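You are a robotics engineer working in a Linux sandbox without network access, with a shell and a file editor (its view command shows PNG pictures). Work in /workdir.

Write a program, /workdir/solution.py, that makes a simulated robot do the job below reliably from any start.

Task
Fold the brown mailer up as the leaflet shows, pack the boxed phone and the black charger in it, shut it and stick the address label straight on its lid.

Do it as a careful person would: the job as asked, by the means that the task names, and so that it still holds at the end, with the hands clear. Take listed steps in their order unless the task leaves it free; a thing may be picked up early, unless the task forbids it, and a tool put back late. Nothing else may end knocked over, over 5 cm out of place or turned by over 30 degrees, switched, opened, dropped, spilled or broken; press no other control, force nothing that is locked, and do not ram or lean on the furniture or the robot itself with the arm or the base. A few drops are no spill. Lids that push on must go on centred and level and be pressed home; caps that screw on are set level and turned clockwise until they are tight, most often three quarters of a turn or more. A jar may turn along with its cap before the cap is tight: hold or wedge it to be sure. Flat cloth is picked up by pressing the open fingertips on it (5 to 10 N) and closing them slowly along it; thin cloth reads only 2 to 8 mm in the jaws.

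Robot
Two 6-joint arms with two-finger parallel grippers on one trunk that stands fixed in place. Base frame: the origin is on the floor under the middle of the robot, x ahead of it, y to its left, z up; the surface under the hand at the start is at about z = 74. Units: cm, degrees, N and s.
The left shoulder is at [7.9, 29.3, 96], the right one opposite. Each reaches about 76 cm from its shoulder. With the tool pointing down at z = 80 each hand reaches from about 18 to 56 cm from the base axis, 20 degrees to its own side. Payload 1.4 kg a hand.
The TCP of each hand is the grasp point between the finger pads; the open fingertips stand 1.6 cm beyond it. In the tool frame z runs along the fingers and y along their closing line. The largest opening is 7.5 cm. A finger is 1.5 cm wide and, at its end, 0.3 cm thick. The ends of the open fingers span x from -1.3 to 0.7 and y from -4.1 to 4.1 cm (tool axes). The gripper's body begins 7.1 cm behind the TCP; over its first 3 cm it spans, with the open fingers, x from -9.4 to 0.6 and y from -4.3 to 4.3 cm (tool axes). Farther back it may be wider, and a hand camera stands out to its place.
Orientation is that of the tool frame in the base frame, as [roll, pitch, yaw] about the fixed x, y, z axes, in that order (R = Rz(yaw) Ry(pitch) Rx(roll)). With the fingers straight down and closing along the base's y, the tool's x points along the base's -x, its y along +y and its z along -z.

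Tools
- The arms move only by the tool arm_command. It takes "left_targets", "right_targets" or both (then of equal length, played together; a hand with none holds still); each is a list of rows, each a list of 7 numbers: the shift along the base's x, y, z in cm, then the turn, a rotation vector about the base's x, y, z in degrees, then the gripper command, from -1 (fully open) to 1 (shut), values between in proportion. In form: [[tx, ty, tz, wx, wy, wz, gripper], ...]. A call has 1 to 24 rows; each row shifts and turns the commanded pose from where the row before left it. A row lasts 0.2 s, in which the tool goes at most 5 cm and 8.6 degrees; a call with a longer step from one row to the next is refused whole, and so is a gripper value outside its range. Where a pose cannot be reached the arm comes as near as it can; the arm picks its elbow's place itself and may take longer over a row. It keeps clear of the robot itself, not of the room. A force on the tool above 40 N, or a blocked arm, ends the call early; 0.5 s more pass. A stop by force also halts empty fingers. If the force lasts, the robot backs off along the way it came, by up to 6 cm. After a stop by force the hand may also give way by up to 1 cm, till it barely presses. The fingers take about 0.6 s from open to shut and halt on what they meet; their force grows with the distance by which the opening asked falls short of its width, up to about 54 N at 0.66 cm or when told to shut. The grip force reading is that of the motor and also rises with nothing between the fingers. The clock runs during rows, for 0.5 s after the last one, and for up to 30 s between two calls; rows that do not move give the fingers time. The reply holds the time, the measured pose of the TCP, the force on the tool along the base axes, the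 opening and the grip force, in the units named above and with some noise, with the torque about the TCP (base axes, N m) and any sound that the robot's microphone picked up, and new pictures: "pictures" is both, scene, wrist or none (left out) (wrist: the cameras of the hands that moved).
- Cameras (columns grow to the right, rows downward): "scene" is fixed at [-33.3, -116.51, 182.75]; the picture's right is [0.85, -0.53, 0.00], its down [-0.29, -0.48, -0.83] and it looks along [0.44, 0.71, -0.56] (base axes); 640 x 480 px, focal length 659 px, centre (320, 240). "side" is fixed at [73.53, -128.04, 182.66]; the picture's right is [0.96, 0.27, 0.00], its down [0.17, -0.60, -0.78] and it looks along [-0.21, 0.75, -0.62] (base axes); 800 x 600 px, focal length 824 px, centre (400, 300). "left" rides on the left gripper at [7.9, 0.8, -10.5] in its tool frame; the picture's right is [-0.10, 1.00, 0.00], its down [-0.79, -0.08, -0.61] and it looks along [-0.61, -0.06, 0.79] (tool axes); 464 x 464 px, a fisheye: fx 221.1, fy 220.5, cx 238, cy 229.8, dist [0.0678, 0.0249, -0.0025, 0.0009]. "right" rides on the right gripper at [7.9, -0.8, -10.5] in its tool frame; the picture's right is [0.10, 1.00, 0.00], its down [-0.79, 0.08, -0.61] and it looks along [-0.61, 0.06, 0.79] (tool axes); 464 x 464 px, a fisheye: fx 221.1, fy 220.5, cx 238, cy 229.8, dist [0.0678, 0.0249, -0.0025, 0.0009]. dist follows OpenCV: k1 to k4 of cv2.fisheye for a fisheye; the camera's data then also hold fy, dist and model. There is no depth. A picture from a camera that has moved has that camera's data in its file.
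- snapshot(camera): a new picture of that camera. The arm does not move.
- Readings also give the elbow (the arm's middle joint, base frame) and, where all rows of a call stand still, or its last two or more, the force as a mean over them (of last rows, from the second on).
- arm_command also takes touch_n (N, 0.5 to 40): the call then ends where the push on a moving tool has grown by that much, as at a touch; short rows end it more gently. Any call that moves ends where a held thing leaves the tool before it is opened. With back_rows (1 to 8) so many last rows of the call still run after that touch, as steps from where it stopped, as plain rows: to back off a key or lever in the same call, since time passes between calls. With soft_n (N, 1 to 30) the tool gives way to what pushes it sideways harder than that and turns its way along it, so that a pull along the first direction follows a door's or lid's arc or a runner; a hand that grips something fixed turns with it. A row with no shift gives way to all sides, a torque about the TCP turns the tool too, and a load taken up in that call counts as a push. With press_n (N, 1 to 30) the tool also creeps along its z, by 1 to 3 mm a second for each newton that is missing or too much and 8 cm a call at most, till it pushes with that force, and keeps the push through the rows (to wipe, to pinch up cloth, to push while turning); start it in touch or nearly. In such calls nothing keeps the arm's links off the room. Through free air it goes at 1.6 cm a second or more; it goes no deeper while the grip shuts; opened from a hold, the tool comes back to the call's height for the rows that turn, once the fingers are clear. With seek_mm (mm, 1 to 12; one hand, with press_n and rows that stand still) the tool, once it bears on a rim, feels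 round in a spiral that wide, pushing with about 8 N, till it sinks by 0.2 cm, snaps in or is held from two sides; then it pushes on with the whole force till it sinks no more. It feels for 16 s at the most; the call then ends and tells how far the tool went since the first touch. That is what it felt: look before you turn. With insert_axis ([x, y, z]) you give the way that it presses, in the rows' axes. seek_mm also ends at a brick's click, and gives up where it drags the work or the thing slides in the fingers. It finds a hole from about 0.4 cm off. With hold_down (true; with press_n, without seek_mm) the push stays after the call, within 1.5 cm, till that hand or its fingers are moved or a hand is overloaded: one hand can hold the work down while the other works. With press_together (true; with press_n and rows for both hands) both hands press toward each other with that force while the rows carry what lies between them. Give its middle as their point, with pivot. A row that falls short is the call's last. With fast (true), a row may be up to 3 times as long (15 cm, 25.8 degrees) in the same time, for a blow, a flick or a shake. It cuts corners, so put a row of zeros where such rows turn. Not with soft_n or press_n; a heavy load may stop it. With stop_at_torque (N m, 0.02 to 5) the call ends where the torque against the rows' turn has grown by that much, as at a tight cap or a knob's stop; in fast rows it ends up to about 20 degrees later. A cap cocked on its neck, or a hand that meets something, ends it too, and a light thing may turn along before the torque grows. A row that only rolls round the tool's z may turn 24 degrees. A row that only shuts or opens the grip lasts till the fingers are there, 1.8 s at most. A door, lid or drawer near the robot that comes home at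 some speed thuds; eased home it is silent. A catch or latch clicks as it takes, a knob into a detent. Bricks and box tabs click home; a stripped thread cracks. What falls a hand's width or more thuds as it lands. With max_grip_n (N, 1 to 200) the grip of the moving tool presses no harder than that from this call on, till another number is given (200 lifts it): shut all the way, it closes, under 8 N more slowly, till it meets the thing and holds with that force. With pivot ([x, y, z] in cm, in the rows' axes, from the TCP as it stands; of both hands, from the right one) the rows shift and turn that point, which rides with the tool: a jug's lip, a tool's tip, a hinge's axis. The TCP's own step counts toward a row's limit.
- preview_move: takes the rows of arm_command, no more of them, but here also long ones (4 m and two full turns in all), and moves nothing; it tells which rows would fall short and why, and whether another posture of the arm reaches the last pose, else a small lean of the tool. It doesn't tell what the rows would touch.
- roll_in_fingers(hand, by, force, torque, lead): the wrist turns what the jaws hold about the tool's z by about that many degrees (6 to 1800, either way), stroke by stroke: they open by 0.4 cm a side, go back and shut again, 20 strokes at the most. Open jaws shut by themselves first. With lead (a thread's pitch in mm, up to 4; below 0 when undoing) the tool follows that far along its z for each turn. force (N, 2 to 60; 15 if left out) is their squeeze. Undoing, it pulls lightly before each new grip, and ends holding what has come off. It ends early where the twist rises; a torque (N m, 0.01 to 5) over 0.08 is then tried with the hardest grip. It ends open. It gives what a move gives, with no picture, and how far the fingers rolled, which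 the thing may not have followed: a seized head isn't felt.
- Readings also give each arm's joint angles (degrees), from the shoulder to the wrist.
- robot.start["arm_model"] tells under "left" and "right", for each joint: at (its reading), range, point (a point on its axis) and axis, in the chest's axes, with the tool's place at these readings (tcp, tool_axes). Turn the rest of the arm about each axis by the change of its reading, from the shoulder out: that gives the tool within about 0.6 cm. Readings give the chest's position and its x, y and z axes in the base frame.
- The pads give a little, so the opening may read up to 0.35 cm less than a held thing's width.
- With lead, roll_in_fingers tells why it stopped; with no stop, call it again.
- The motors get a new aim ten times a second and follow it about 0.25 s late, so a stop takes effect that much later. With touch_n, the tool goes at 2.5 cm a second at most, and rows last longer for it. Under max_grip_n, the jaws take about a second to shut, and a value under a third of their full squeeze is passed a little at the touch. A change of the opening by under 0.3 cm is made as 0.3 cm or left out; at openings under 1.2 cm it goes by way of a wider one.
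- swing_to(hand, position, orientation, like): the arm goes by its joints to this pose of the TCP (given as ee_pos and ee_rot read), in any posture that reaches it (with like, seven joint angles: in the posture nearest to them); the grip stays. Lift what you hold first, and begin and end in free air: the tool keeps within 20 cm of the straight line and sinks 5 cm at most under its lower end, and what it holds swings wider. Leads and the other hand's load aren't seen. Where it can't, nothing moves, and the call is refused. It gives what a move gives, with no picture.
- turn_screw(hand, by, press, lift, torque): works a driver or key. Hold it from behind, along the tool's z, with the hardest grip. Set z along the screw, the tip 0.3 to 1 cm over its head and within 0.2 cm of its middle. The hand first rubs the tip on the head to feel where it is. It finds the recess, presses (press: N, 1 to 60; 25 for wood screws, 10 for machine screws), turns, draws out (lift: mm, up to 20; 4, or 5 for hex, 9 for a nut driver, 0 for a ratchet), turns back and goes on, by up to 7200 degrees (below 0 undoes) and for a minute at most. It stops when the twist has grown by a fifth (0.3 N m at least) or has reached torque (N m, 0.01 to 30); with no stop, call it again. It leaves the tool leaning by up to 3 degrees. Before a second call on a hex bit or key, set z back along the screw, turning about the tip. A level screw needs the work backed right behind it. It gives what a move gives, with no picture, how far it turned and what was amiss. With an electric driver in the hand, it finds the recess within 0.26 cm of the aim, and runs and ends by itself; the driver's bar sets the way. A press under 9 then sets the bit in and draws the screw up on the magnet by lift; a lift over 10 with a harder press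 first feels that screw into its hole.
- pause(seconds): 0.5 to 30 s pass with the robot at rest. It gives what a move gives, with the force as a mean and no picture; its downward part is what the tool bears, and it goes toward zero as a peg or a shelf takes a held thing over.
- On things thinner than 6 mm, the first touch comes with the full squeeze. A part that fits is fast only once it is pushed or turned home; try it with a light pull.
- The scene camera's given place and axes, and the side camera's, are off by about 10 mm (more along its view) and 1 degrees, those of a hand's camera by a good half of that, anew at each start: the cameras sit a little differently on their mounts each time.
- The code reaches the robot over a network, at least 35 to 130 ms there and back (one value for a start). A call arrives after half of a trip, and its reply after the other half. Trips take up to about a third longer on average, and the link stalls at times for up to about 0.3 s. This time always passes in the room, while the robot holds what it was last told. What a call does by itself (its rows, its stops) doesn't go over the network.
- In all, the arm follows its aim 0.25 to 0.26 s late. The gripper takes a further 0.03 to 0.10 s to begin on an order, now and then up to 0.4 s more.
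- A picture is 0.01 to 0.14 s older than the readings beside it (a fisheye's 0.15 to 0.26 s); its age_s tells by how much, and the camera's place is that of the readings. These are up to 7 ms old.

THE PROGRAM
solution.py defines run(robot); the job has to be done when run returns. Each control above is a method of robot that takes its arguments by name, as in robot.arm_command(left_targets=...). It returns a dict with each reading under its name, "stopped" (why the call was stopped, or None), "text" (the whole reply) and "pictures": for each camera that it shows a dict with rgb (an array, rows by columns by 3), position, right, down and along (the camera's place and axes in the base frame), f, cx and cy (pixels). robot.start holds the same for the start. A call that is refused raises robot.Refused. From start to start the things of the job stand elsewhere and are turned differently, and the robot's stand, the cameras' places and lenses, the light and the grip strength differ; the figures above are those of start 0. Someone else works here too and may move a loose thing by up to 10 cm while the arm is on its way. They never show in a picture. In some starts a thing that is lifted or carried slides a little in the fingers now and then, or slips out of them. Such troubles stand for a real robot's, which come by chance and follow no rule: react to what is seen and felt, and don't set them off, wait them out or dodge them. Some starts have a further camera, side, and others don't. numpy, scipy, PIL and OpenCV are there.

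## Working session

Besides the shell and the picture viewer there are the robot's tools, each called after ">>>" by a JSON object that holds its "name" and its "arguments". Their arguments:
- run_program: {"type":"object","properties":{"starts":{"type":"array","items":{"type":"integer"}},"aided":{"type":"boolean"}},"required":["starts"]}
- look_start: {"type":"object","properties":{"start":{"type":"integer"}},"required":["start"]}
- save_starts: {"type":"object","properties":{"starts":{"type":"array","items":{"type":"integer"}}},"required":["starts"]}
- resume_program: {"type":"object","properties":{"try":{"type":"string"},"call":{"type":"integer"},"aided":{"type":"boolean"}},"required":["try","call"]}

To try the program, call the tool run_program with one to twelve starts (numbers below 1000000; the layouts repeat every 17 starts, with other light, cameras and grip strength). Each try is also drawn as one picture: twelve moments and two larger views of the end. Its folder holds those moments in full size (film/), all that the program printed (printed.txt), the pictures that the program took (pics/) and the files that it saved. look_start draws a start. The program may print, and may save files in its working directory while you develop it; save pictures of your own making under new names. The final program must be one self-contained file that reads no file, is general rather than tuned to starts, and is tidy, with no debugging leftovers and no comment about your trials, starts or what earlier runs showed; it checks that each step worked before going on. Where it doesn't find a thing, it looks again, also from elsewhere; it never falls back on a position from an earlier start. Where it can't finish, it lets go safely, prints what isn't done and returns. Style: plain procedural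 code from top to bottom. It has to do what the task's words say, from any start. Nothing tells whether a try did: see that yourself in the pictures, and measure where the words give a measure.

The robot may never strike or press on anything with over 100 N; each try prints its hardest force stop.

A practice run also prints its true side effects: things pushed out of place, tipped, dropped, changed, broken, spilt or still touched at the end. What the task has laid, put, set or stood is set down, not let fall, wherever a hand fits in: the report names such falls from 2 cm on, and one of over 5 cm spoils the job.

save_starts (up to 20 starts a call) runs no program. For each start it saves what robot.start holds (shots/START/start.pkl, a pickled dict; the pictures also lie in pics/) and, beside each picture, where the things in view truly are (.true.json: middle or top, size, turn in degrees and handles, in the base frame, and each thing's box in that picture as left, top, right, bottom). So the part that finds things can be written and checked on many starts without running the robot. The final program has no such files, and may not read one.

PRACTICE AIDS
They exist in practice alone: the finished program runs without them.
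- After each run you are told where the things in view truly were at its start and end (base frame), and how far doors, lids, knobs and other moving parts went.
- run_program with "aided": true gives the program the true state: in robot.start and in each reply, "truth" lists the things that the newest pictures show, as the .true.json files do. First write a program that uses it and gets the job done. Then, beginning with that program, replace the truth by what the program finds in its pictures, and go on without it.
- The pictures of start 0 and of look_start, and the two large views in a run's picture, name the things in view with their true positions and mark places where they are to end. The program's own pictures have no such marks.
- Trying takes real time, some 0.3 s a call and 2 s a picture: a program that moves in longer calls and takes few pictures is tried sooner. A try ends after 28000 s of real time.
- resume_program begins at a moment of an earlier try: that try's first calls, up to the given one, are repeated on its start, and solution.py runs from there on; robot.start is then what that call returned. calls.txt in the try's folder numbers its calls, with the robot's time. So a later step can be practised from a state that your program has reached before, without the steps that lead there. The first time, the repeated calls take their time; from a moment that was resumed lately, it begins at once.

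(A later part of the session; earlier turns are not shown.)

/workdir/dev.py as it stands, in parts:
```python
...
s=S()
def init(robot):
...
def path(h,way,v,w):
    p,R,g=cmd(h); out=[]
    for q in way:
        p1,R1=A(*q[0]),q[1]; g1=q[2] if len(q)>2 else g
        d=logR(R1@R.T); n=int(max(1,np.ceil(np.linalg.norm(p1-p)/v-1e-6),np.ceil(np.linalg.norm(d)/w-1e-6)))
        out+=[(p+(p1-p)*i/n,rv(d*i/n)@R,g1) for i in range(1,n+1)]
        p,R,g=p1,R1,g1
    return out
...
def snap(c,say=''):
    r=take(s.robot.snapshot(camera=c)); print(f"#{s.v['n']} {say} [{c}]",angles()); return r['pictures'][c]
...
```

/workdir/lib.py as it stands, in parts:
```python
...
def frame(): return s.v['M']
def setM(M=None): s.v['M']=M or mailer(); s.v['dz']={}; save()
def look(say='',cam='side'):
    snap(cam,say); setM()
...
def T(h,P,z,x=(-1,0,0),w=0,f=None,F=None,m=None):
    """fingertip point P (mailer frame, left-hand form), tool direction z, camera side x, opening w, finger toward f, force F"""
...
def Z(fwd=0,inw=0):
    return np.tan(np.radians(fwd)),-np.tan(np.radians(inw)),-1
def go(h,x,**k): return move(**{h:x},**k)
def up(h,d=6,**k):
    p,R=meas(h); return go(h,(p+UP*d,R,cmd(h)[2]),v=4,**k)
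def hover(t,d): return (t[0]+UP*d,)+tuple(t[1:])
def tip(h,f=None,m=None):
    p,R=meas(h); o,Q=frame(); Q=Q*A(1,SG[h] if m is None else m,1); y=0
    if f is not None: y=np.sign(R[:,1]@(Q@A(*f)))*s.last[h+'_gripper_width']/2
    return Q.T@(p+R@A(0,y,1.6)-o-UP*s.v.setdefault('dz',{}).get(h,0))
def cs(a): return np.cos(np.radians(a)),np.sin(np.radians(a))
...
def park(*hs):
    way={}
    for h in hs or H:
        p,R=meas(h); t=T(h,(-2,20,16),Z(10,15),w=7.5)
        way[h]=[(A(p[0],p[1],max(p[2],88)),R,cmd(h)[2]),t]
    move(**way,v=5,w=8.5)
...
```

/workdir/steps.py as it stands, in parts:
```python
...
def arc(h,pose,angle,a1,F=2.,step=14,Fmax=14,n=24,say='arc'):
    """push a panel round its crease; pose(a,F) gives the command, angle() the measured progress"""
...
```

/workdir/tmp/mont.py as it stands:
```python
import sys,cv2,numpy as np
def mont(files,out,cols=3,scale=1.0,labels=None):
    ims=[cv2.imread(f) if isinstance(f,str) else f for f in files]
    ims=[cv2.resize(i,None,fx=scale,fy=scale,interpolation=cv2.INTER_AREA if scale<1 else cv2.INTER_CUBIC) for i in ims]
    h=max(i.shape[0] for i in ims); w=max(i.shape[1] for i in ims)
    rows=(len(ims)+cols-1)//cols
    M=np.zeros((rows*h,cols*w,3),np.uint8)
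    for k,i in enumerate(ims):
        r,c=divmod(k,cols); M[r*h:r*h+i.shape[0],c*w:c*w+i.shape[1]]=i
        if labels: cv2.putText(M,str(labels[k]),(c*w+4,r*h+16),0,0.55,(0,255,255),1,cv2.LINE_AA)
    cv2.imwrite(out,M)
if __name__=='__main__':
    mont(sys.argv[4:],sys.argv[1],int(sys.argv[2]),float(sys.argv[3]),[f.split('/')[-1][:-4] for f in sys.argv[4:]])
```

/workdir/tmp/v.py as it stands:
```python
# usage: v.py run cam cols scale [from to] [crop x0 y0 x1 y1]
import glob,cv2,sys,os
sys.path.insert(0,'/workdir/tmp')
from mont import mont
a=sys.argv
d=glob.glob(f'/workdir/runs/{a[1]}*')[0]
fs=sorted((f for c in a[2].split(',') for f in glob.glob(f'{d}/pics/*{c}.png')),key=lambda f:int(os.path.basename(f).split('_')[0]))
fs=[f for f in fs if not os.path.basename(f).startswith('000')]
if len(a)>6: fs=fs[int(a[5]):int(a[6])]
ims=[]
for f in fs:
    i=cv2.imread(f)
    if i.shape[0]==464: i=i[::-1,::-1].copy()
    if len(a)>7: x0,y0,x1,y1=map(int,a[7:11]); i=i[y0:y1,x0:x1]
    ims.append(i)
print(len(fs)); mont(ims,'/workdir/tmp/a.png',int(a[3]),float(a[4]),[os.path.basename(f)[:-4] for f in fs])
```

View /workdir/start0/pics/000_side.png

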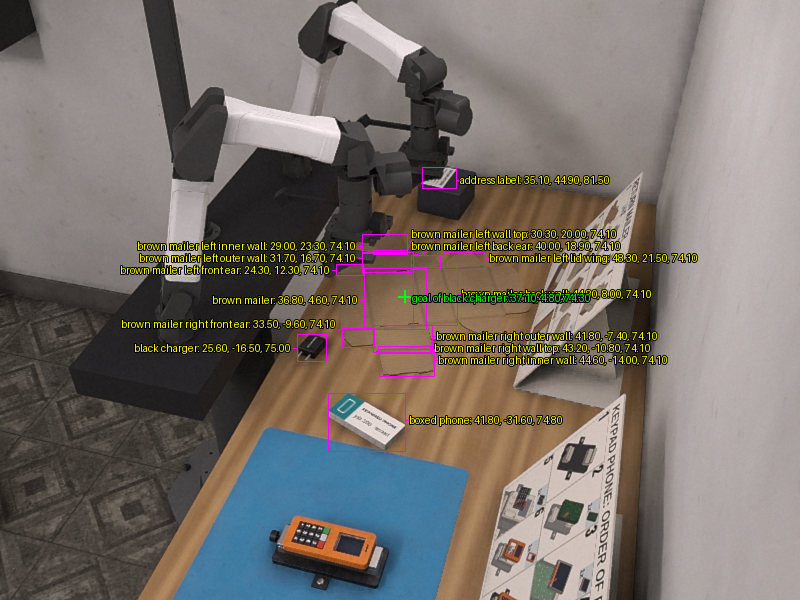

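>>> {"name": "resume_program", "arguments": {"try": "034_start0", "call": 46, "aided": true}}

```text
start 0: the program ran to its end; ended at 97 s after 24 calls; force stops 0; side effects: none; picture: runs/037_start0/film.png
truly, at the start (base frame, cm): brown mailer middle [36.8, 4.6, 74.1], turned -67.0 degrees; boxed phone middle [41.8, -31.6, 74.8], turned -22.0 degrees; brown mailer inside top [37.1, 4.8, 74.3], turned -67.0 degrees; black charger middle [25.6, -16.5, 75.0], turned -101.0 degrees; address label middle [35.1, 44.9, 81.5], turned -98.0 degrees; brown mailer left outer wall middle [31.7, 16.7, 74.1], turned to -0.0 degrees (shut 90.0, open 0.0); brown mailer right front ear middle [33.5, -9.6, 74.1], turned to -0.0 degrees (shut 90.0, open 0.0); brown mailer left back ear middle [40.0, 18.9, 74.1], turned to 0.0 degrees (shut 90.0, open 0.0); brown mailer left wall top middle [30.3, 20.0, 74.1], turned to 0.0 degrees (shut 90.0, open 0.0); brown mailer left inner wall middle [29.0, 23.3, 74.1], turned to 0.0 degrees (shut 90.0, open 0.0); brown mailer left front ear middle [24.3, 12.3, 74.1], turned to -0.0 degrees (shut 90.0, open 0.0); brown mailer back wall middle [44.8, 8.0, 74.1], turned to -0.0 degrees (shut 90.0, open 0.0); brown mailer right outer wall middle [41.8, -7.4, 74.1], turned to -0.0 degrees (shut 90.0, open 0.0); brown mailer right wall top middle [43.2, -10.8, 74.1], turned to 0.0 degrees (shut 90.0, open 0.0); brown mailer left lid wing middle [48.3, 21.5, 74.1], turned to 0.0 degrees (shut 90.0, open 0.0); brown mailer right inner wall middle [44.6, -14.0, 74.1], turned to 0.0 degrees (shut 90.0, open 0.0)
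truly, at the end (base frame, cm): brown mailer middle [37.4, 3.7, 75.8], turned -85.0 degrees; boxed phone middle [41.8, -31.6, 74.8], turned -22.0 degrees; brown mailer inside top [37.8, 3.8, 75.8], turned -85.0 degrees; black charger middle [25.6, -16.5, 75.0], turned -101.0 degrees; address label middle [35.1, 44.9, 81.5], turned -98.0 degrees; brown mailer right inner wall middle [39.1, -16.4, 75.8], turned to -0.0 degrees (shut 90.0, open 0.0); brown mailer left inner wall middle [35.7, 23.9, 75.8], turned to -0.0 degrees (shut 90.0, open 0.0); brown mailer right front ear middle [30.3, -8.8, 78.3], turned to 0.0 degrees (shut 90.0, open 0.0); brown mailer right wall top middle [38.8, -12.9, 75.8], turned to 0.4 degrees (shut 90.0, open 0.0); brown mailer left front ear middle [28.3, 14.9, 78.3], turned to 0.1 degrees (shut 90.0, open 0.0); brown mailer left wall top middle [36.0, 20.4, 75.8], turned to 0.3 degrees (shut 90.0, open 0.0); brown mailer right outer wall middle [38.5, -9.3, 75.8], turned to 0.1 degrees (shut 90.0, open 0.0); brown mailer left outer wall middle [36.3, 16.8, 75.8], turned to 0.1 degrees (shut 90.0, open 0.0); brown mailer right back ear middle [46.5, -5.3, 76.6], turned to 83.9 degrees (shut 90.0, open 0.0); brown mailer left back ear middle [44.8, 13.9, 76.6], turned to 91.1 degrees (shut 90.0, open 0.0); brown mailer front wall middle [29.2, 3.0, 78.3], turned to 0.1 degrees (shut 90.0, open 0.0)
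truly, parts that move: brown mailer left outer wall turns from 90 (shut) to 0 (open) degrees: -0 at the start, -0 to 0.6 on the way, 0.1 at the end; brown mailer right front ear turns from 90 (shut) to 0 (open) degrees: -0 at the start, -0 to -0 on the way, 0 at the end; brown mailer left back ear turns from 90 (shut) to 0 (open) degrees: 0 at the start, 0 to 91.2 on the way, 91.1 at the end; brown mailer left wall top turns from 90 (shut) to 0 (open) degrees: 0 at the start, 0 to 0.4 on the way, 0.3 at the end; brown mailer left inner wall turns from 90 (shut) to 0 (open) degrees: 0 at the start, 0 to 0 on the way, -0 at the end; brown mailer left front ear turns from 90 (shut) to 0 (open) degrees: -0 at the start, -0 to 0.1 on the way, 0.1 at the end; brown mailer back wall turns from 90 (shut) to 0 (open) degrees: -0 at the start, -0 to 19.5 on the way, 17 at the end; brown mailer right outer wall turns from 90 (shut) to 0 (open) degrees: -0 at the start, -0 to 0.8 on the way, 0.1 at the end
resumed 66.1 66.0
#50 under [side] M=(37.5, 4.0, 76.0, -84.0, 20) bw=20 fw=0 lbe=91 lfe=0 liw=0 low=0 lwt=0 rfe=0 riw=0 row=0 rwt=0
#53 pressed [side] M=(37.4, 4.1, 74.1, -85.0, 0) bw=17 fw=0 l=0 lbe=91 lfe=0 low=1 rbe=84 rfe=0 rlw=0 row=1 rwt=0
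#54 arc a 35 F 2.0 [-9.27  2.87  2.67] [-0. -0. -1.] [ 2.79 -0.51 -0.15] 
#55 arc a 54 F 1.3 [-8.31  3.07  3.74] [-1. -1. -2.] [ 2.79 -0.51 -0.15] 
#56 arc a 72 F 1.0 [-7.14  3.26  4.57] [-1. -0. -2.] [ 2.79 -0.51 -0.15] 
#57 arc a 94 F 1.0 [-5.51  3.1   5.58] [-1.  2. -0.] [ 2.78 -0.51 -0.15] 
#58  [side] M=(37.4, 4.1, 74.1, -85.0, 0) bw=17 fw=0 l=0 lbe=91 lfe=0 low=1 lwt=0 rbe=84 rfe=0 row=1 rwt=0
#59 arc a 124 F 3.0 [-2.45  2.95  5.84] [-2.  1.  1.] [ 2.78 -0.51 -0.15] 
#60 arc a 138 F 1.0 [-1.92  3.24  4.16] [-3.  2.  1.] [ 2.78 -0.5  -0.15] 
#61  [side] M=(37.4, 4.1, 74.1, -85.0, 0) bw=17 fw=0 l=0 lbe=91 lfe=0 low=1 lwt=0 rbe=84 rfe=0 row=1 rwt=0
#62 arc a 161 F 5.0 [0.06 3.84 2.84] [-2.  1.  1.] [ 2.78 -0.49 -0.16] 
#63 arc a 176 F 3.2 [-0.66  3.84  1.23] [-2.  1.  3.] [ 2.78 -0.49 -0.16] 
#65 flat [side] M=(37.4, 4.1, 74.1, -85.0, 0) bw=17 fw=0 l=0 lbe=91 lfe=0 low=1 lwt=0 rbe=84 rfe=0 row=1 rwt=0
#67 released [side] M=(37.4, 4.1, 74.1, -85.0, 0) bw=17 fw=0 l=0 lbe=91 lfe=0 low=1 rbe=84 rfe=0 rlw=0 row=1 rwt=0
#70 end [side] M=(37.4, 3.7, 75.8, -85.0, 17) fw=0 lbe=91 lfe=0 liw=0 low=0 lwt=0 rbe=84 rfe=0 riw=0 row=0 rwt=0
```

```bash
cd /workdir; python tmp/v.py 037 side 3 2 0 6 290 170 560 400
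```

```text
6
```

View /workdir/tmp/a.png

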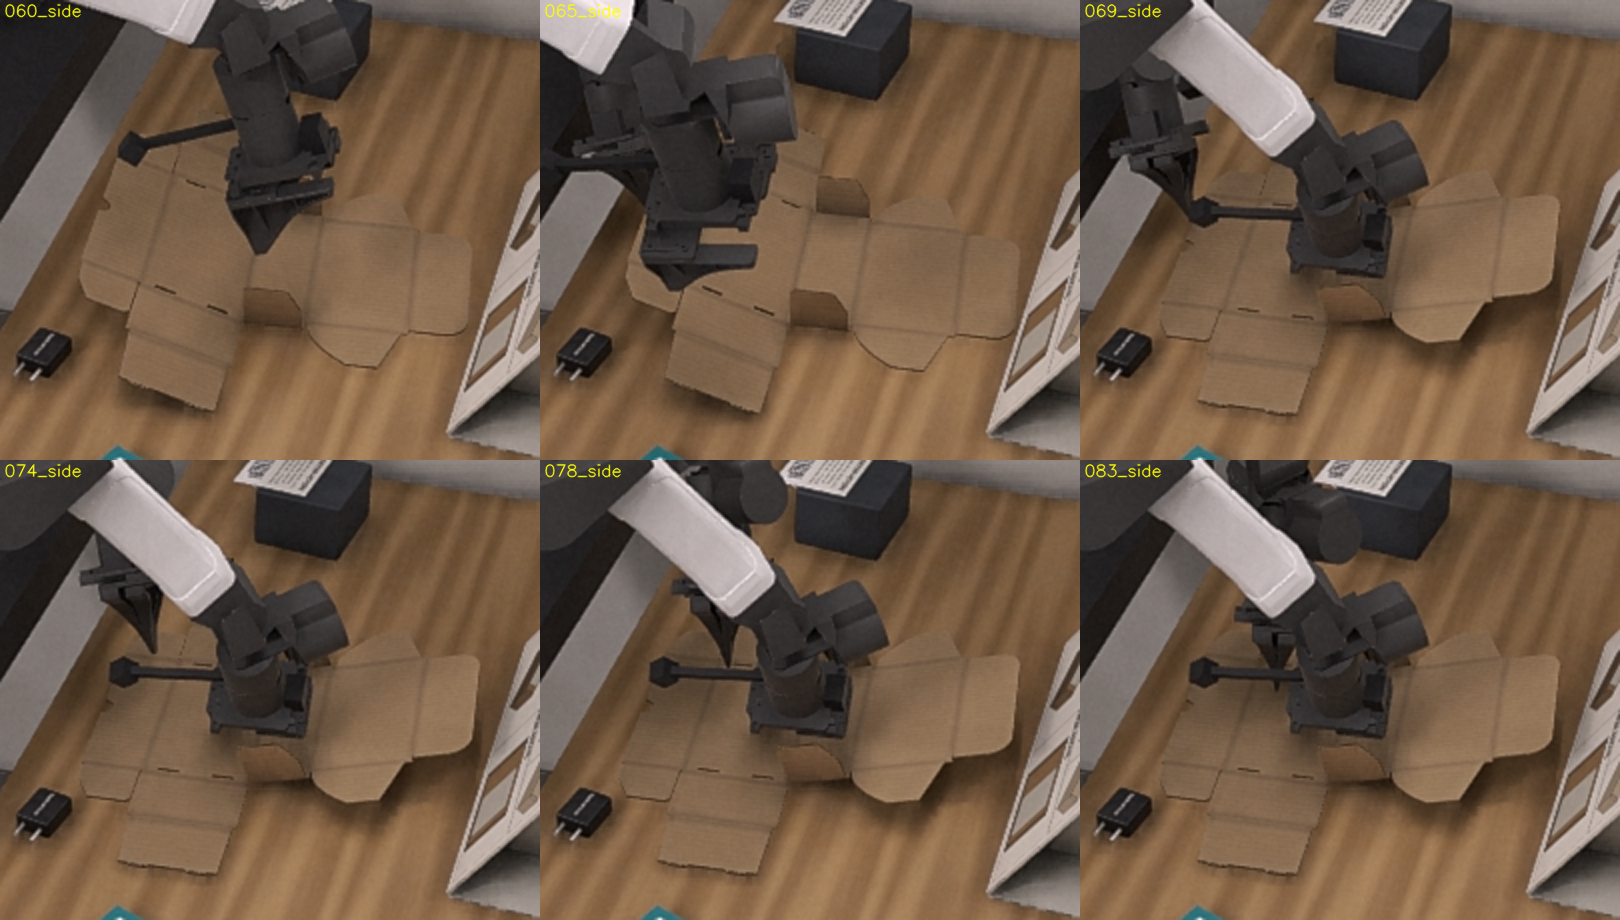

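```bash
cd /workdir; cat > solution.py <<'E'
import sys; sys.path.insert(0,'/workdir')
from steps import *
def run(robot):
    init(robot); setM(); park('right'); print(frame()[0])
    h='left'; g='right'; v=3.5
    E=lambda u,z,F=None,fw=20:T(h,(u,v,z+.3),Z(fw,28),x=(-.1,1,0),F=F)
    go(h,[hover(E(-12.8,1.3,fw=3),12),E(-12.8,1.3,fw=3)],v=4,w=8,hold=1); print(tip(h)); snap('side','down')
    go(h,E(-10,1.5),v=1.5,hold=1); print(tip(h)); snap('side','under'); snap('left')
    t=lambda F=None:T(g,(2.6,.5,.3),Z(5,28),F=F)
    go(g,[hover(t(),12),hover(t(),2.5)],v=4,w=8,hold=1)
    go(g,hover(t(),.6),v=.8,hold=1); print(tip(h),tip(g)); snap('side'); snap('left')
    go(g,t((0,0,-15)),v=.8,hold=1); print(tip(h),tip(g)); snap('side','pressed'); snap('left')
E
python dry.py 034 46
```

```text
dry ok
```

>>> {"name": "resume_program", "arguments": {"try": "034_start0", "call": 46, "aided": true}}

```text
start 0: the program ran to its end; ended at 80 s after 13 calls; force stops 1, the hardest at 40 N; side effects: parcel is still touched; picture: runs/038_start0/film.png
truly, at the start (base frame, cm): brown mailer middle [36.8, 4.6, 74.1], turned -67.0 degrees; boxed phone middle [41.8, -31.6, 74.8], turned -22.0 degrees; brown mailer inside top [37.1, 4.8, 74.3], turned -67.0 degrees; black charger middle [25.6, -16.5, 75.0], turned -101.0 degrees; address label middle [35.1, 44.9, 81.5], turned -98.0 degrees; brown mailer left outer wall middle [31.7, 16.7, 74.1], turned to -0.0 degrees (shut 90.0, open 0.0); brown mailer right front ear middle [33.5, -9.6, 74.1], turned to -0.0 degrees (shut 90.0, open 0.0); brown mailer left back ear middle [40.0, 18.9, 74.1], turned to 0.0 degrees (shut 90.0, open 0.0); brown mailer left wall top middle [30.3, 20.0, 74.1],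 turned to 0.0 degrees (shut 90.0, open 0.0); brown mailer left inner wall middle [29.0, 23.3, 74.1], turned to 0.0 degrees (shut 90.0, open 0.0); brown mailer left front ear middle [24.3, 12.3, 74.1], turned to -0.0 degrees (shut 90.0, open 0.0); brown mailer back wall middle [44.8, 8.0, 74.1], turned to -0.0 degrees (shut 90.0, open 0.0); brown mailer right outer wall middle [41.8, -7.4, 74.1], turned to -0.0 degrees (shut 90.0, open 0.0); brown mailer right wall top middle [43.2, -10.8, 74.1], turned to 0.0 degrees (shut 90.0, open 0.0); brown mailer left lid wing middle [48.3, 21.5, 74.1], turned to 0.0 degrees (shut 90.0, open 0.0); brown mailer right inner wall middle [44.6, -14.0, 74.1], turned to 0.0 degrees (shut 90.0, open 0.0)
truly, at the end (base frame, cm): brown mailer middle [37.4, 4.0, 74.1], turned -85.0 degrees; boxed phone middle [41.8, -31.6, 74.8], turned -22.0 degrees; brown mailer inside top [37.8, 4.0, 74.3], turned -85.0 degrees; black charger middle [25.6, -16.5, 75.0], turned -101.0 degrees; address label middle [35.1, 44.9, 81.5], turned -98.0 degrees; brown mailer front wall middle [28.8, 3.2, 74.2], turned to 0.0 degrees (shut 90.0, open 0.0); brown mailer back wall middle [45.9, 4.7, 75.1], turned to 17.1 degrees (shut 90.0, open 0.0); brown mailer left front ear middle [27.8, 15.1, 74.2], turned to 0.1 degrees (shut 90.0, open 0.0); brown mailer right back ear middle [45.9, -5.0, 77.3], turned to 83.9 degrees (shut 90.0, open 0.0); brown mailer right outer wall middle [38.5, -9.1, 74.2], turned to 0.5 degrees (shut 90.0, open 0.0); brown mailer left back ear middle [44.2, 14.1, 77.3], turned to 91.1 degrees (shut 90.0, open 0.0); brown mailer right front ear middle [30.0, -8.6, 74.2], turned to 0.0 degrees (shut 90.0, open 0.0); brown mailer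 left outer wall middle [36.2, 17.0, 74.2], turned to 0.4 degrees (shut 90.0, open 0.0); brown mailer lid middle [54.0, 5.5, 77.6], turned to -0.4 degrees (shut 90.0, open 0.0); brown mailer right wall top middle [38.9, -12.6, 74.2], turned to 0.4 degrees (shut 90.0, open 0.0); brown mailer right lid wing middle [54.9, -5.6, 77.6], turned to 0.1 degrees (shut 90.0, open 0.0)
truly, parts that move: brown mailer left outer wall turns from 90 (shut) to 0 (open) degrees: -0 at the start, -0 to 0.4 on the way, 0.4 at the end; brown mailer right front ear turns from 90 (shut) to 0 (open) degrees: -0 at the start, -0 to -0 on the way, 0 at the end; brown mailer left back ear turns from 90 (shut) to 0 (open) degrees: 0 at the start, 0 to 91.2 on the way, 91.1 at the end; brown mailer left wall top turns from 90 (shut) to 0 (open) degrees: 0 at the start, 0 to 0.4 on the way, 0.4 at the end; brown mailer left inner wall turns from 90 (shut) to 0 (open) degrees: 0 at the start, 0 to 0 on the way, -0 at the end; brown mailer left front ear turns from 90 (shut) to 0 (open) degrees: -0 at the start, -0 to 0.1 on the way, 0.1 at the end; brown mailer back wall turns from 90 (shut) to 0 (open) degrees: -0 at the start, -0 to 19.5 on the way, 17.1 at the end; brown mailer right outer wall turns from 90 (shut) to 0 (open) degrees: -0 at the start, -0 to 0.5 on the way, 0.5 at the end
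resumed 66.1 66.0
[36.41  3.97 74.  ]
[-12.63   3.05   1.86]
#49 down [side] M=(36.7, 4.0, 76.0, -84.0, 19) bw=19 fw=0 lfe=0 liw=0 low=0 lwt=0 rbe=84 rfe=0 riw=0 row=0 rwt=0
[-9.91  3.11  2.01]
#51 under [side] M=(37.5, 4.0, 76.0, -84.0, 20) bw=20 fw=0 lbe=91 lfe=0 liw=0 low=0 lwt=0 rfe=0 riw=0 row=0 rwt=0
#52  [left] M=(37.5, 4.0, 76.0, -84.0, 20) bw=20 fw=0 lbe=91 lfe=0 liw=0 low=0 lwt=0 rfe=0 riw=0 row=0 rwt=0
[-9.92  3.12  2.  ] [2.95 0.48 1.7 ]
#55  [side] M=(37.5, 4.0, 76.0, -84.0, 19) bw=19 fw=1 l=0 lbe=91 lfe=0 low=0 lwt=0 rbe=84 rfe=0 row=0 rwt=0
#56  [left] M=(37.5, 4.0, 76.0, -84.0, 19) bw=19 fw=1 l=0 lbe=91 lfe=0 low=0 lwt=0 rbe=84 rfe=0 row=0 rwt=0
STOP stopped in row 11 (right hand): the force on the tool passed its limit at 40 N (the readings are from after the stop); the commanded pose is now the measured one
[-10.81   3.48   1.5 ] [2.68 0.3  0.28]
#58 pressed [side] M=(37.4, 4.0, 74.1, -85.0, 0) bw=17 fw=0 l=0 lbe=91 lfe=0 low=0 rbe=84 rfe=0 rlw=0 row=0 rwt=0
#59  [left] M=(37.4, 4.0, 74.1, -85.0, 0) bw=17 fw=0 l=0 lbe=91 lfe=0 low=0 rbe=84 rfe=0 rlw=0 row=0 rwt=0
```

```bash
cd /workdir; python tmp/v.py 038 left 3 1.2 -3 99
```

```text
3
```

View /workdir/tmp/a.png

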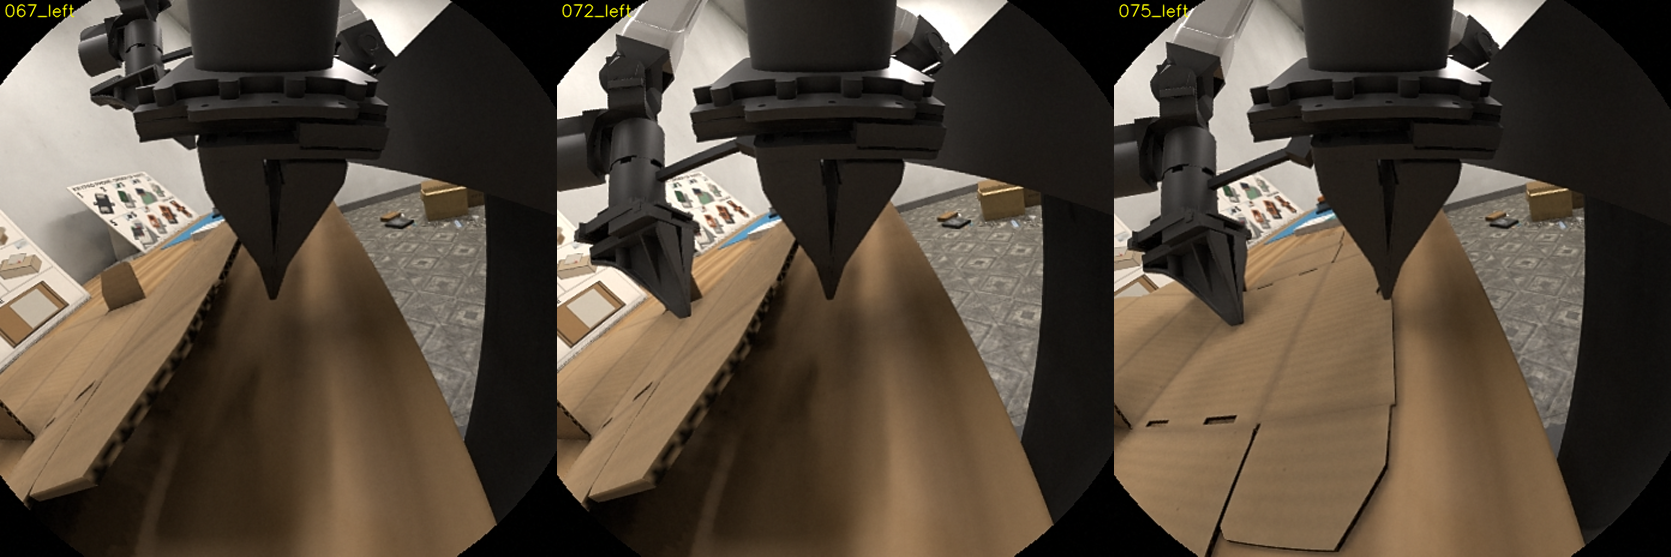

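```bash
cd /workdir; tail -8 runs/038_start0/calls.txt | cut -c1-600; python tmp/v.py 038 side 2 2.4 -2 99 270 120 560 370
```

```text
52 73.1 s snapshot
53 75.7 s arm_command
54 77.1 s arm_command
55 77.2 s snapshot
56 77.3 s snapshot
57 79.9 s arm_command
58 80.0 s snapshot
59 80.1 s snapshot
2
```

View /workdir/tmp/a.png

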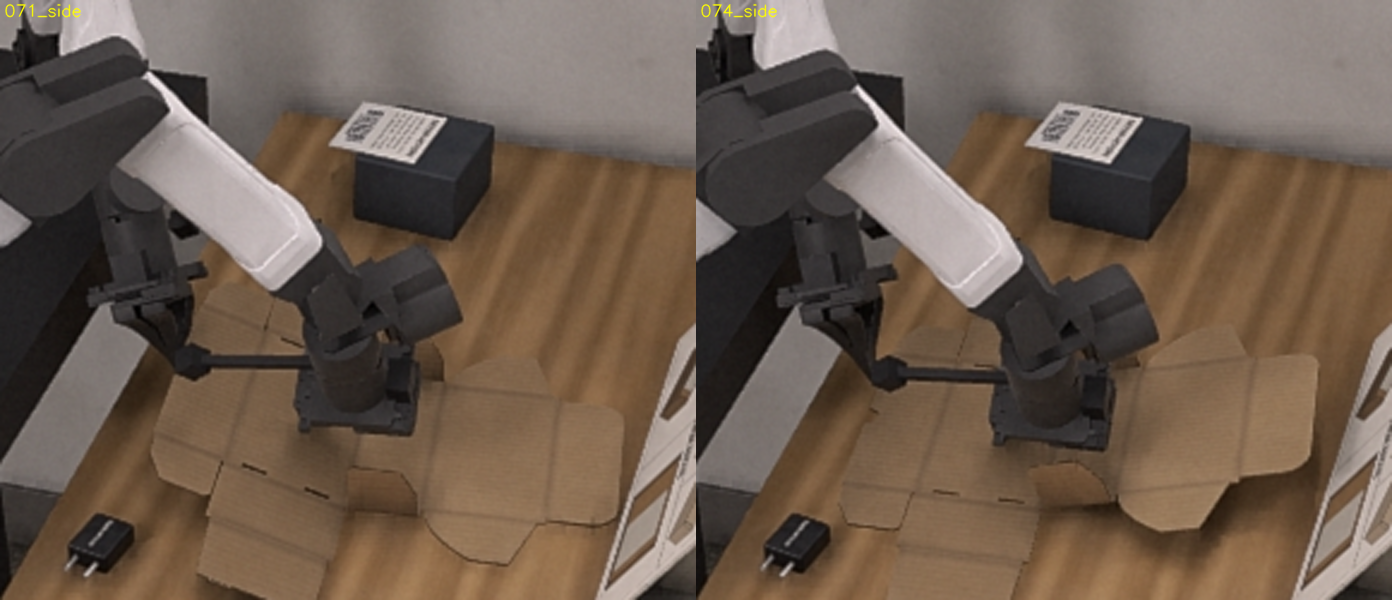

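```bash
cd /workdir; cat >> steps.py <<'E'
def front_over(h,v=3.5):
    g=OT[h]; s.v['f']=FR
    E=lambda u,z,F=None,fw=20:T(h,(u,v,z+.3),Z(fw,28),x=(-.1,1,0),w=6,f=FR,F=F)
    go(h,[hover(E(-13.2,1.3,fw=18),10),E(-13.2,1.3,fw=18)],v=4,w=8); go(h,E(-9.8,1.5),v=1.5,hold=1); snap('side','under'); print(tip(h,FR))
    t=lambda F=None:T(g,(2.6,.5,.3),Z(5,28),F=F)
    go(g,[hover(t(),12),hover(t(),2.5)],v=4,w=8,hold=1); go(g,[t(),t((0,0,-4))],v=.8,hold=1); snap('side','pressed'); print(tip(h,FR),tip(g))
    go(g,t((0,0,-13)),v=.8,hold=1); snap('side','pressed'); print(tip(h,FR),tip(g))
    def pose(a,F,a0):
        c,n=cs(a); c0,n0=cs(a0); return E(-5.42-4.7*c-.3*n,.15+4.7*n-.3*c,(F*n0,0,F*c0),fw=20-max(a-45,0)*.15)
    def angle():
        t=tip(h,FR); return np.degrees(np.arctan2(t[2]-.45,-5.42-t[0]))+4
    arc(h,pose,angle,90); snap('side'); arc(h,pose,angle,135,F=3); snap('side'); arc(h,pose,angle,170,F=5,n=6)
    go(h,E(-.8,.6,(0,0,-11),2),v=1,hold=1); snap('side','flat')
    go(h,[E(*a,fw=8) for a in ((-1,.9),(-2,3),(-4,5),(-7.5,6),(-9,10))],v=2); snap('side','released')
    up(g,9); park(); look('end')
E
cp tmp/s035.py solution.py; python dry.py 034 46
```

```text
dry ok
```

>>> {"name": "resume_program", "arguments": {"try": "034_start0", "call": 46, "aided": true}}

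```text
start 0: the program ran to its end; ended at 98 s after 26 calls; force stops 0; side effects: none; picture: runs/039_start0/film.png
truly, at the start (base frame, cm): brown mailer middle [36.8, 4.6, 74.1], turned -67.0 degrees; boxed phone middle [41.8, -31.6, 74.8], turned -22.0 degrees; brown mailer inside top [37.1, 4.8, 74.3], turned -67.0 degrees; black charger middle [25.6, -16.5, 75.0], turned -101.0 degrees; address label middle [35.1, 44.9, 81.5], turned -98.0 degrees; brown mailer left outer wall middle [31.7, 16.7, 74.1], turned to -0.0 degrees (shut 90.0, open 0.0); brown mailer right front ear middle [33.5, -9.6, 74.1], turned to -0.0 degrees (shut 90.0, open 0.0); brown mailer left back ear middle [40.0, 18.9, 74.1], turned to 0.0 degrees (shut 90.0, open 0.0); brown mailer left wall top middle [30.3, 20.0, 74.1], turned to 0.0 degrees (shut 90.0, open 0.0); brown mailer left inner wall middle [29.0, 23.3, 74.1], turned to 0.0 degrees (shut 90.0, open 0.0); brown mailer left front ear middle [24.3, 12.3, 74.1], turned to -0.0 degrees (shut 90.0, open 0.0); brown mailer back wall middle [44.8, 8.0, 74.1], turned to -0.0 degrees (shut 90.0, open 0.0); brown mailer right outer wall middle [41.8, -7.4, 74.1], turned to -0.0 degrees (shut 90.0, open 0.0); brown mailer right wall top middle [43.2, -10.8, 74.1], turned to 0.0 degrees (shut 90.0, open 0.0); brown mailer left lid wing middle [48.3, 21.5, 74.1], turned to 0.0 degrees (shut 90.0, open 0.0); brown mailer right inner wall middle [44.6, -14.0, 74.1], turned to 0.0 degrees (shut 90.0, open 0.0)
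truly, at the end (base frame, cm): brown mailer middle [36.5, 3.8, 75.9], turned -83.0 degrees; boxed phone middle [41.8, -31.6, 74.8], turned -22.0 degrees; brown mailer inside top [36.9, 3.8, 75.9], turned -83.0 degrees; black charger middle [25.6, -16.5, 75.0], turned -101.0 degrees; address label middle [35.1, 44.9, 81.5], turned -98.0 degrees; brown mailer left inner wall middle [34.2, 23.9, 75.9], turned to -0.0 degrees (shut 90.0, open 0.0); brown mailer right inner wall middle [38.8, -16.3, 75.9], turned to -0.0 degrees (shut 90.0, open 0.0); brown mailer left wall top middle [34.6, 20.4, 75.9], turned to 0.3 degrees (shut 90.0, open 0.0); brown mailer right wall top middle [38.4, -12.8, 75.9], turned to 0.4 degrees (shut 90.0, open 0.0); brown mailer right front ear middle [29.8, -8.9, 78.6], turned to 0.0 degrees (shut 90.0, open 0.0); brown mailer left front ear middle [27.1, 14.7, 78.6], turned to 0.1 degrees (shut 90.0, open 0.0); brown mailer right outer wall middle [37.9, -9.2, 75.9], turned to 0.0 degrees (shut 90.0, open 0.0); brown mailer left outer wall middle [35.0, 16.8, 75.9], turned to 0.0 degrees (shut 90.0, open 0.0); brown mailer right back ear middle [45.8, -5.0, 76.6], turned to 83.9 degrees (shut 90.0, open 0.0); brown mailer left back ear middle [43.6, 14.1, 76.6], turned to 91.1 degrees (shut 90.0, open 0.0); brown mailer front wall middle [28.3, 2.9, 78.6], turned to 0.1 degrees (shut 90.0, open 0.0)
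truly, parts that move: brown mailer left outer wall turns from 90 (shut) to 0 (open) degrees: -0 at the start, -0 to -0 on the way, 0 at the end; brown mailer right front ear turns from 90 (shut) to 0 (open) degrees: -0 at the start, -0 to -0 on the way, 0 at the end; brown mailer left back ear turns from 90 (shut) to 0 (open) degrees: 0 at the start, 0 to 91.2 on the way, 91.1 at the end; brown mailer left wall top turns from 90 (shut) to 0 (open) degrees: 0 at the start, 0 to 0.4 on the way, 0.3 at the end; brown mailer left inner wall turns from 90 (shut) to 0 (open) degrees: 0 at the start, 0 to 0 on the way, -0 at the end; brown mailer left front ear turns from 90 (shut) to 0 (open) degrees: -0 at the start, -0 to 0.1 on the way, 0.1 at the end; brown mailer back wall turns from 90 (shut) to 0 (open) degrees: -0 at the start, -0 to 19.3 on the way, 18.1 at the end; brown mailer right outer wall turns from 90 (shut) to 0 (open) degrees: -0 at the start, -0 to 0.1 on the way, 0 at the end
resumed 66.1 66.0
#50 under [side] M=(36.3, 4.0, 74.2, -84.0, 0) bw=18 fw=0 lbe=91 lfe=0 liw=0 low=0 lwt=0 rfe=0 riw=0 row=0 rwt=0
[-9.77  3.29  1.85]
#53 pressed [side] M=(36.3, 4.0, 74.1, -84.0, 0) bw=18 fw=0 l=0 lbe=91 lfe=0 low=0 lwt=0 rbe=84 rfe=0 row=0 rwt=0
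[-9.75  3.29  1.85] [2.5  0.72 0.16]
#55 pressed [side] M=(36.3, 4.0, 74.1, -84.0, 0) bw=18 fw=0 l=0 lbe=91 lfe=0 low=0 lwt=0 rbe=84 rfe=0 row=0 rwt=0
[-9.74  3.28  1.85] [ 2.42  0.79 -0.13]
#56 arc a 42 F 2.0 [-8.89  2.76  3.21] [-0.  0. -3.] [ 2.42 -0.79 -0.13] 
#57 arc a 61 F 1.0 [-7.87  3.25  4.19] [-2.  2.  0.] [ 2.42 -0.79 -0.13] 
#58 arc a 83 F 1.0 [-6.34  3.07  5.32] [-2.  2.  0.] [ 2.42 -0.77 -0.13] 
#59 arc a 98 F 1.0 [-5.08  3.13  5.53] [-3.  2.  0.] [ 2.41 -0.77 -0.13] 
#60  [side] M=(36.3, 4.0, 74.1, -84.0, 0) bw=18 fw=0 l=0 lbe=91 lfe=0 low=0 lwt=0 rbe=84 rfe=0 row=0 rwt=0
#61 arc a 129 F 3.0 [-2.02  3.15  5.39] [-3.  1.  1.] [ 2.41 -0.77 -0.13] 
#62 arc a 138 F 1.0 [-1.92  3.35  4.1 ] [-2.  1.  0.] [ 2.4  -0.76 -0.13] 
#63  [side] M=(36.3, 4.0, 74.1, -84.0, 0) bw=18 fw=0 l=0 lbe=91 lfe=0 low=0 lwt=0 rbe=84 rfe=0 row=0 rwt=0
#64 arc a 163 F 5.0 [0.43 3.72 2.66] [-1. -2.  0.] [ 2.4  -0.76 -0.13] 
#65 arc a 175 F 2.7 [-0.52  3.8   1.25] [0. 1. 0.] [ 2.4  -0.75 -0.13] 
#67 flat [side] M=(36.3, 4.0, 74.1, -84.0, 0) bw=18 fw=0 l=0 lbe=91 lfe=0 low=0 lwt=0 rbe=84 rfe=0 row=0 rwt=0
#69 released [side] M=(36.3, 4.0, 74.1, -84.0, 0) bw=18 fw=0 l=0 lbe=91 lfe=0 low=0 rbe=84 rfe=0 rlw=0 row=0 rwt=0
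#72 end [side] M=(36.5, 3.8, 75.9, -83.0, 18) fw=0 lbe=91 lfe=0 liw=0 low=0 lwt=0 rbe=84 rfe=0 riw=0 row=0 rwt=0
```

```bash
cd /workdir
python - <<'E'
s=open('/workdir/steps.py').read()
s=s.replace("go(h,[hover(E(-13.2,1.3,fw=18),10),E(-13.2,1.3,fw=18)],v=4,w=8); go(h,E(-9.8,1.5),v=1.5,hold=1); snap('side','under'); print(tip(h,FR))",
"go(h,[hover(E(-13,3.2,fw=18),8),E(-13,3.2,fw=18)],v=3,w=8); snap('side','down'); go(h,[E(-11.3,3),E(-10,2.3)],v=1,hold=1); snap('side','under'); print(tip(h,FR))")
open('/workdir/steps.py','w').write(s)
E
python dry.py 034 46
```

```text
dry ok
```

>>> {"name": "resume_program", "arguments": {"try": "034_start0", "call": 46, "aided": true}}

```text
start 0: the program ran to its end; ended at 103 s after 33 calls; force stops 0; side effects: none; picture: runs/040_start0/film.png
truly, at the start (base frame, cm): brown mailer middle [36.8, 4.6, 74.1], turned -67.0 degrees; boxed phone middle [41.8, -31.6, 74.8], turned -22.0 degrees; brown mailer inside top [37.1, 4.8, 74.3], turned -67.0 degrees; black charger middle [25.6, -16.5, 75.0], turned -101.0 degrees; address label middle [35.1, 44.9, 81.5], turned -98.0 degrees; brown mailer left outer wall middle [31.7, 16.7, 74.1], turned to -0.0 degrees (shut 90.0, open 0.0); brown mailer right front ear middle [33.5, -9.6, 74.1], turned to -0.0 degrees (shut 90.0, open 0.0); brown mailer left back ear middle [40.0, 18.9, 74.1], turned to 0.0 degrees (shut 90.0, open 0.0); brown mailer left wall top middle [30.3, 20.0, 74.1], turned to 0.0 degrees (shut 90.0, open 0.0); brown mailer left inner wall middle [29.0, 23.3, 74.1], turned to 0.0 degrees (shut 90.0, open 0.0); brown mailer left front ear middle [24.3, 12.3, 74.1], turned to -0.0 degrees (shut 90.0, open 0.0); brown mailer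 back wall middle [44.8, 8.0, 74.1], turned to -0.0 degrees (shut 90.0, open 0.0); brown mailer right outer wall middle [41.8, -7.4, 74.1], turned to -0.0 degrees (shut 90.0, open 0.0); brown mailer right wall top middle [43.2, -10.8, 74.1], turned to 0.0 degrees (shut 90.0, open 0.0); brown mailer left lid wing middle [48.3, 21.5, 74.1], turned to 0.0 degrees (shut 90.0, open 0.0); brown mailer right inner wall middle [44.6, -14.0, 74.1], turned to 0.0 degrees (shut 90.0, open 0.0)
truly, at the end (base frame, cm): brown mailer middle [38.0, 3.5, 75.7], turned -81.0 degrees; boxed phone middle [41.8, -31.6, 74.8], turned -22.0 degrees; brown mailer inside top [38.4, 3.6, 75.7], turned -81.0 degrees; black charger middle [25.6, -16.5, 75.0], turned -101.0 degrees; address label middle [35.1, 44.9, 81.5], turned -98.0 degrees; brown mailer right front ear middle [34.1, -8.7, 80.5], turned to -37.3 degrees (shut 90.0, open 0.0); brown mailer left front ear middle [30.5, 13.8, 80.5], turned to -37.3 degrees (shut 90.0, open 0.0); brown mailer left inner wall middle [34.7, 23.4, 75.7], turned to 0.1 degrees (shut 90.0, open 0.0); brown mailer right inner wall middle [41.2, -16.5, 75.7], turned to -0.2 degrees (shut 90.0, open 0.0); brown mailer left wall top middle [35.3, 20.0, 75.7], turned to 0.2 degrees (shut 90.0, open 0.0); brown mailer right wall top middle [40.6, -13.0, 75.7], turned to -0.1 degrees (shut 90.0, open 0.0); brown mailer right outer wall middle [40.1, -9.4, 75.7], turned to 0.2 degrees (shut 90.0, open 0.0); brown mailer left outer wall middle [35.9, 16.4, 75.7], turned to 0.0 degrees (shut 90.0, open 0.0); brown mailer left back ear middle [44.6, 14.1, 76.7], turned to 91.0 degrees (shut 90.0, open 0.0); brown mailer right back ear middle [47.6, -4.8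, 76.7], turned to 83.9 degrees (shut 90.0, open 0.0); brown mailer front wall middle [33.7, 2.8, 80.2], turned to 89.7 degrees (shut 90.0, open 0.0)
truly, parts that move: brown mailer left outer wall turns from 90 (shut) to 0 (open) degrees: -0 at the start, -0 to 1.7 on the way, 0 at the end; brown mailer right front ear turns from 90 (shut) to 0 (open) degrees: -0 at the start, -76 to -0 on the way, -37.3 at the end; brown mailer left back ear turns from 90 (shut) to 0 (open) degrees: 0 at the start, 0 to 91.2 on the way, 91 at the end; brown mailer left wall top turns from 90 (shut) to 0 (open) degrees: 0 at the start, 0 to 0.4 on the way, 0.2 at the end; brown mailer left inner wall turns from 90 (shut) to 0 (open) degrees: 0 at the start, 0 to 0.1 on the way, 0.1 at the end; brown mailer left front ear turns from 90 (shut) to 0 (open) degrees: -0 at the start, -76 to 0.1 on the way, -37.3 at the end; brown mailer back wall turns from 90 (shut) to 0 (open) degrees: -0 at the start, -0 to 19.3 on the way, 17.7 at the end; brown mailer right outer wall turns from 90 (shut) to 0 (open) degrees: -0 at the start, -0 to 2.2 on the way, 0.2 at the end
resumed 66.1 66.0
#49 down [side] M=(36.7, 4.0, 76.0, -84.0, 19) bw=19 fw=0 lbe=91 lfe=0 liw=0 low=0 lwt=0 rfe=0 riw=0 row=0 rwt=0
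#51 under [side] M=(36.7, 4.0, 76.0, -84.0, 19) bw=19 fw=0 lbe=91 lfe=0 liw=0 low=0 lwt=0 rfe=0 riw=0 row=0 rwt=0
[-10.15   3.75   2.55]
#54 pressed [side] M=(36.6, 4.0, 75.7, -84.0, 16) bw=19 fw=3 l=0 lbe=91 lfe=0 low=0 lwt=0 rbe=84 rfe=0 row=0 rwt=0
[-10.18   3.71   2.55] [2.92 0.52 1.08]
#56 pressed [side] M=(36.4, 4.0, 74.9, -84.0, 8) bw=18 fw=10 l=0 lbe=91 lfe=0 low=2 lwt=0 rbe=84 rfe=0 row=2 rwt=0
[-10.96   3.89   2.25] [2.66 0.52 0.33]
#57 arc a 22 F 2.0 [-11.07   4.04   2.27] [-5.  2. -3.] [ 2.67 -0.5   0.24] 
#58 arc a 23 F 4.8 [-11.01   4.     2.33] [-4. -1. -3.] [ 2.68 -0.49  0.24] 
#59 arc a 23 F 7.5 [-10.94   3.97   2.37] [-7.  3. -3.] [ 2.7  -0.49  0.23] 
#60 arc a 26 F 10.2 [-10.67   3.75   2.53] [-8.  2. -3.] [ 2.83 -0.51  0.21] 
#61 arc a 32 F 12.5 [-10.06   3.2    2.94] [-10.   3.  -0.] [ 3.21 -0.62  0.21] 
#62 arc a 81 F 14.0 [-6.45  1.23  4.83] [-6.  1. -1.] [ 4.08 -0.94 -0.08] 
#63 arc a 117 F 7.0 [-2.85  1.9   6.44] [-6.  0.  1.] [ 4.11 -0.94 -0.08] 
#64  [side] M=(38.2, 3.8, 74.1, -81.0, 0) bw=18 fw=97 l=0 lbe=91 lfe=0 low=1 lwt=0 rbe=84 rfe=0 row=0 rwt=0
#65 arc a 137 F 3.0 [-0.75  2.13  5.47] [-4.  2.  4.] [ 4.11 -0.94 -0.08] 
#66  [side] M=(38.2, 3.8, 74.1, -81.0, 0) bw=18 fw=120 l=0 lbe=91 lfe=0 low=1 lwt=0 rbe=84 rfe=0 row=0 rwt=0
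#67 arc a 152 F 5.0 [0.17 2.4  3.99] [-4.  0.  5.] [ 4.12 -0.93 -0.08] 
#68 arc a 155 F 4.9 [0.41 2.41 3.68] [-2.  2. 10.] [ 4.12 -0.94 -0.09] 
#69 arc a 158 F 7.0 [0.62 2.45 3.42] [-4.  2. 13.] [ 4.12 -0.93 -0.09] 
#70 arc a 160 F 9.2 [0.79 2.47 3.18] [-3.  1. 14.] [ 4.12 -0.93 -0.09] 
#71 arc a 162 F 11.5 [0.9  2.5  2.98] [-3.  2. 16.] [ 4.12 -0.93 -0.09] 
#72 arc a 166 F 14.0 [1.12 2.53 2.57] [-3.  1. 16.] [ 4.12 -0.93 -0.09] 
#74 flat [side] M=(38.2, 3.8, 74.1, -81.0, 0) bw=18 fw=161 l=0 lbe=91 lfe=-76 low=0 lwt=0 rbe=84 rfe=-76 row=0 rwt=0
#76 released [side] M=(38.2, 3.8, 74.1, -81.0, 0) bw=18 fw=90 l=0 lbe=91 lfe=-37 low=0 rbe=84 rfe=-37 rlw=0 row=0 rwt=0
#79 end [side] M=(38.0, 3.5, 75.7, -81.0, 16) fw=90 lbe=91 lfe=-37 liw=0 low=0 lwt=0 rbe=84 rfe=-37 riw=0 row=0 rwt=0
```

```bash
cd /workdir; python tmp/v.py 040 side 3 2 -6 99 290 170 560 400
```

```text
6
```

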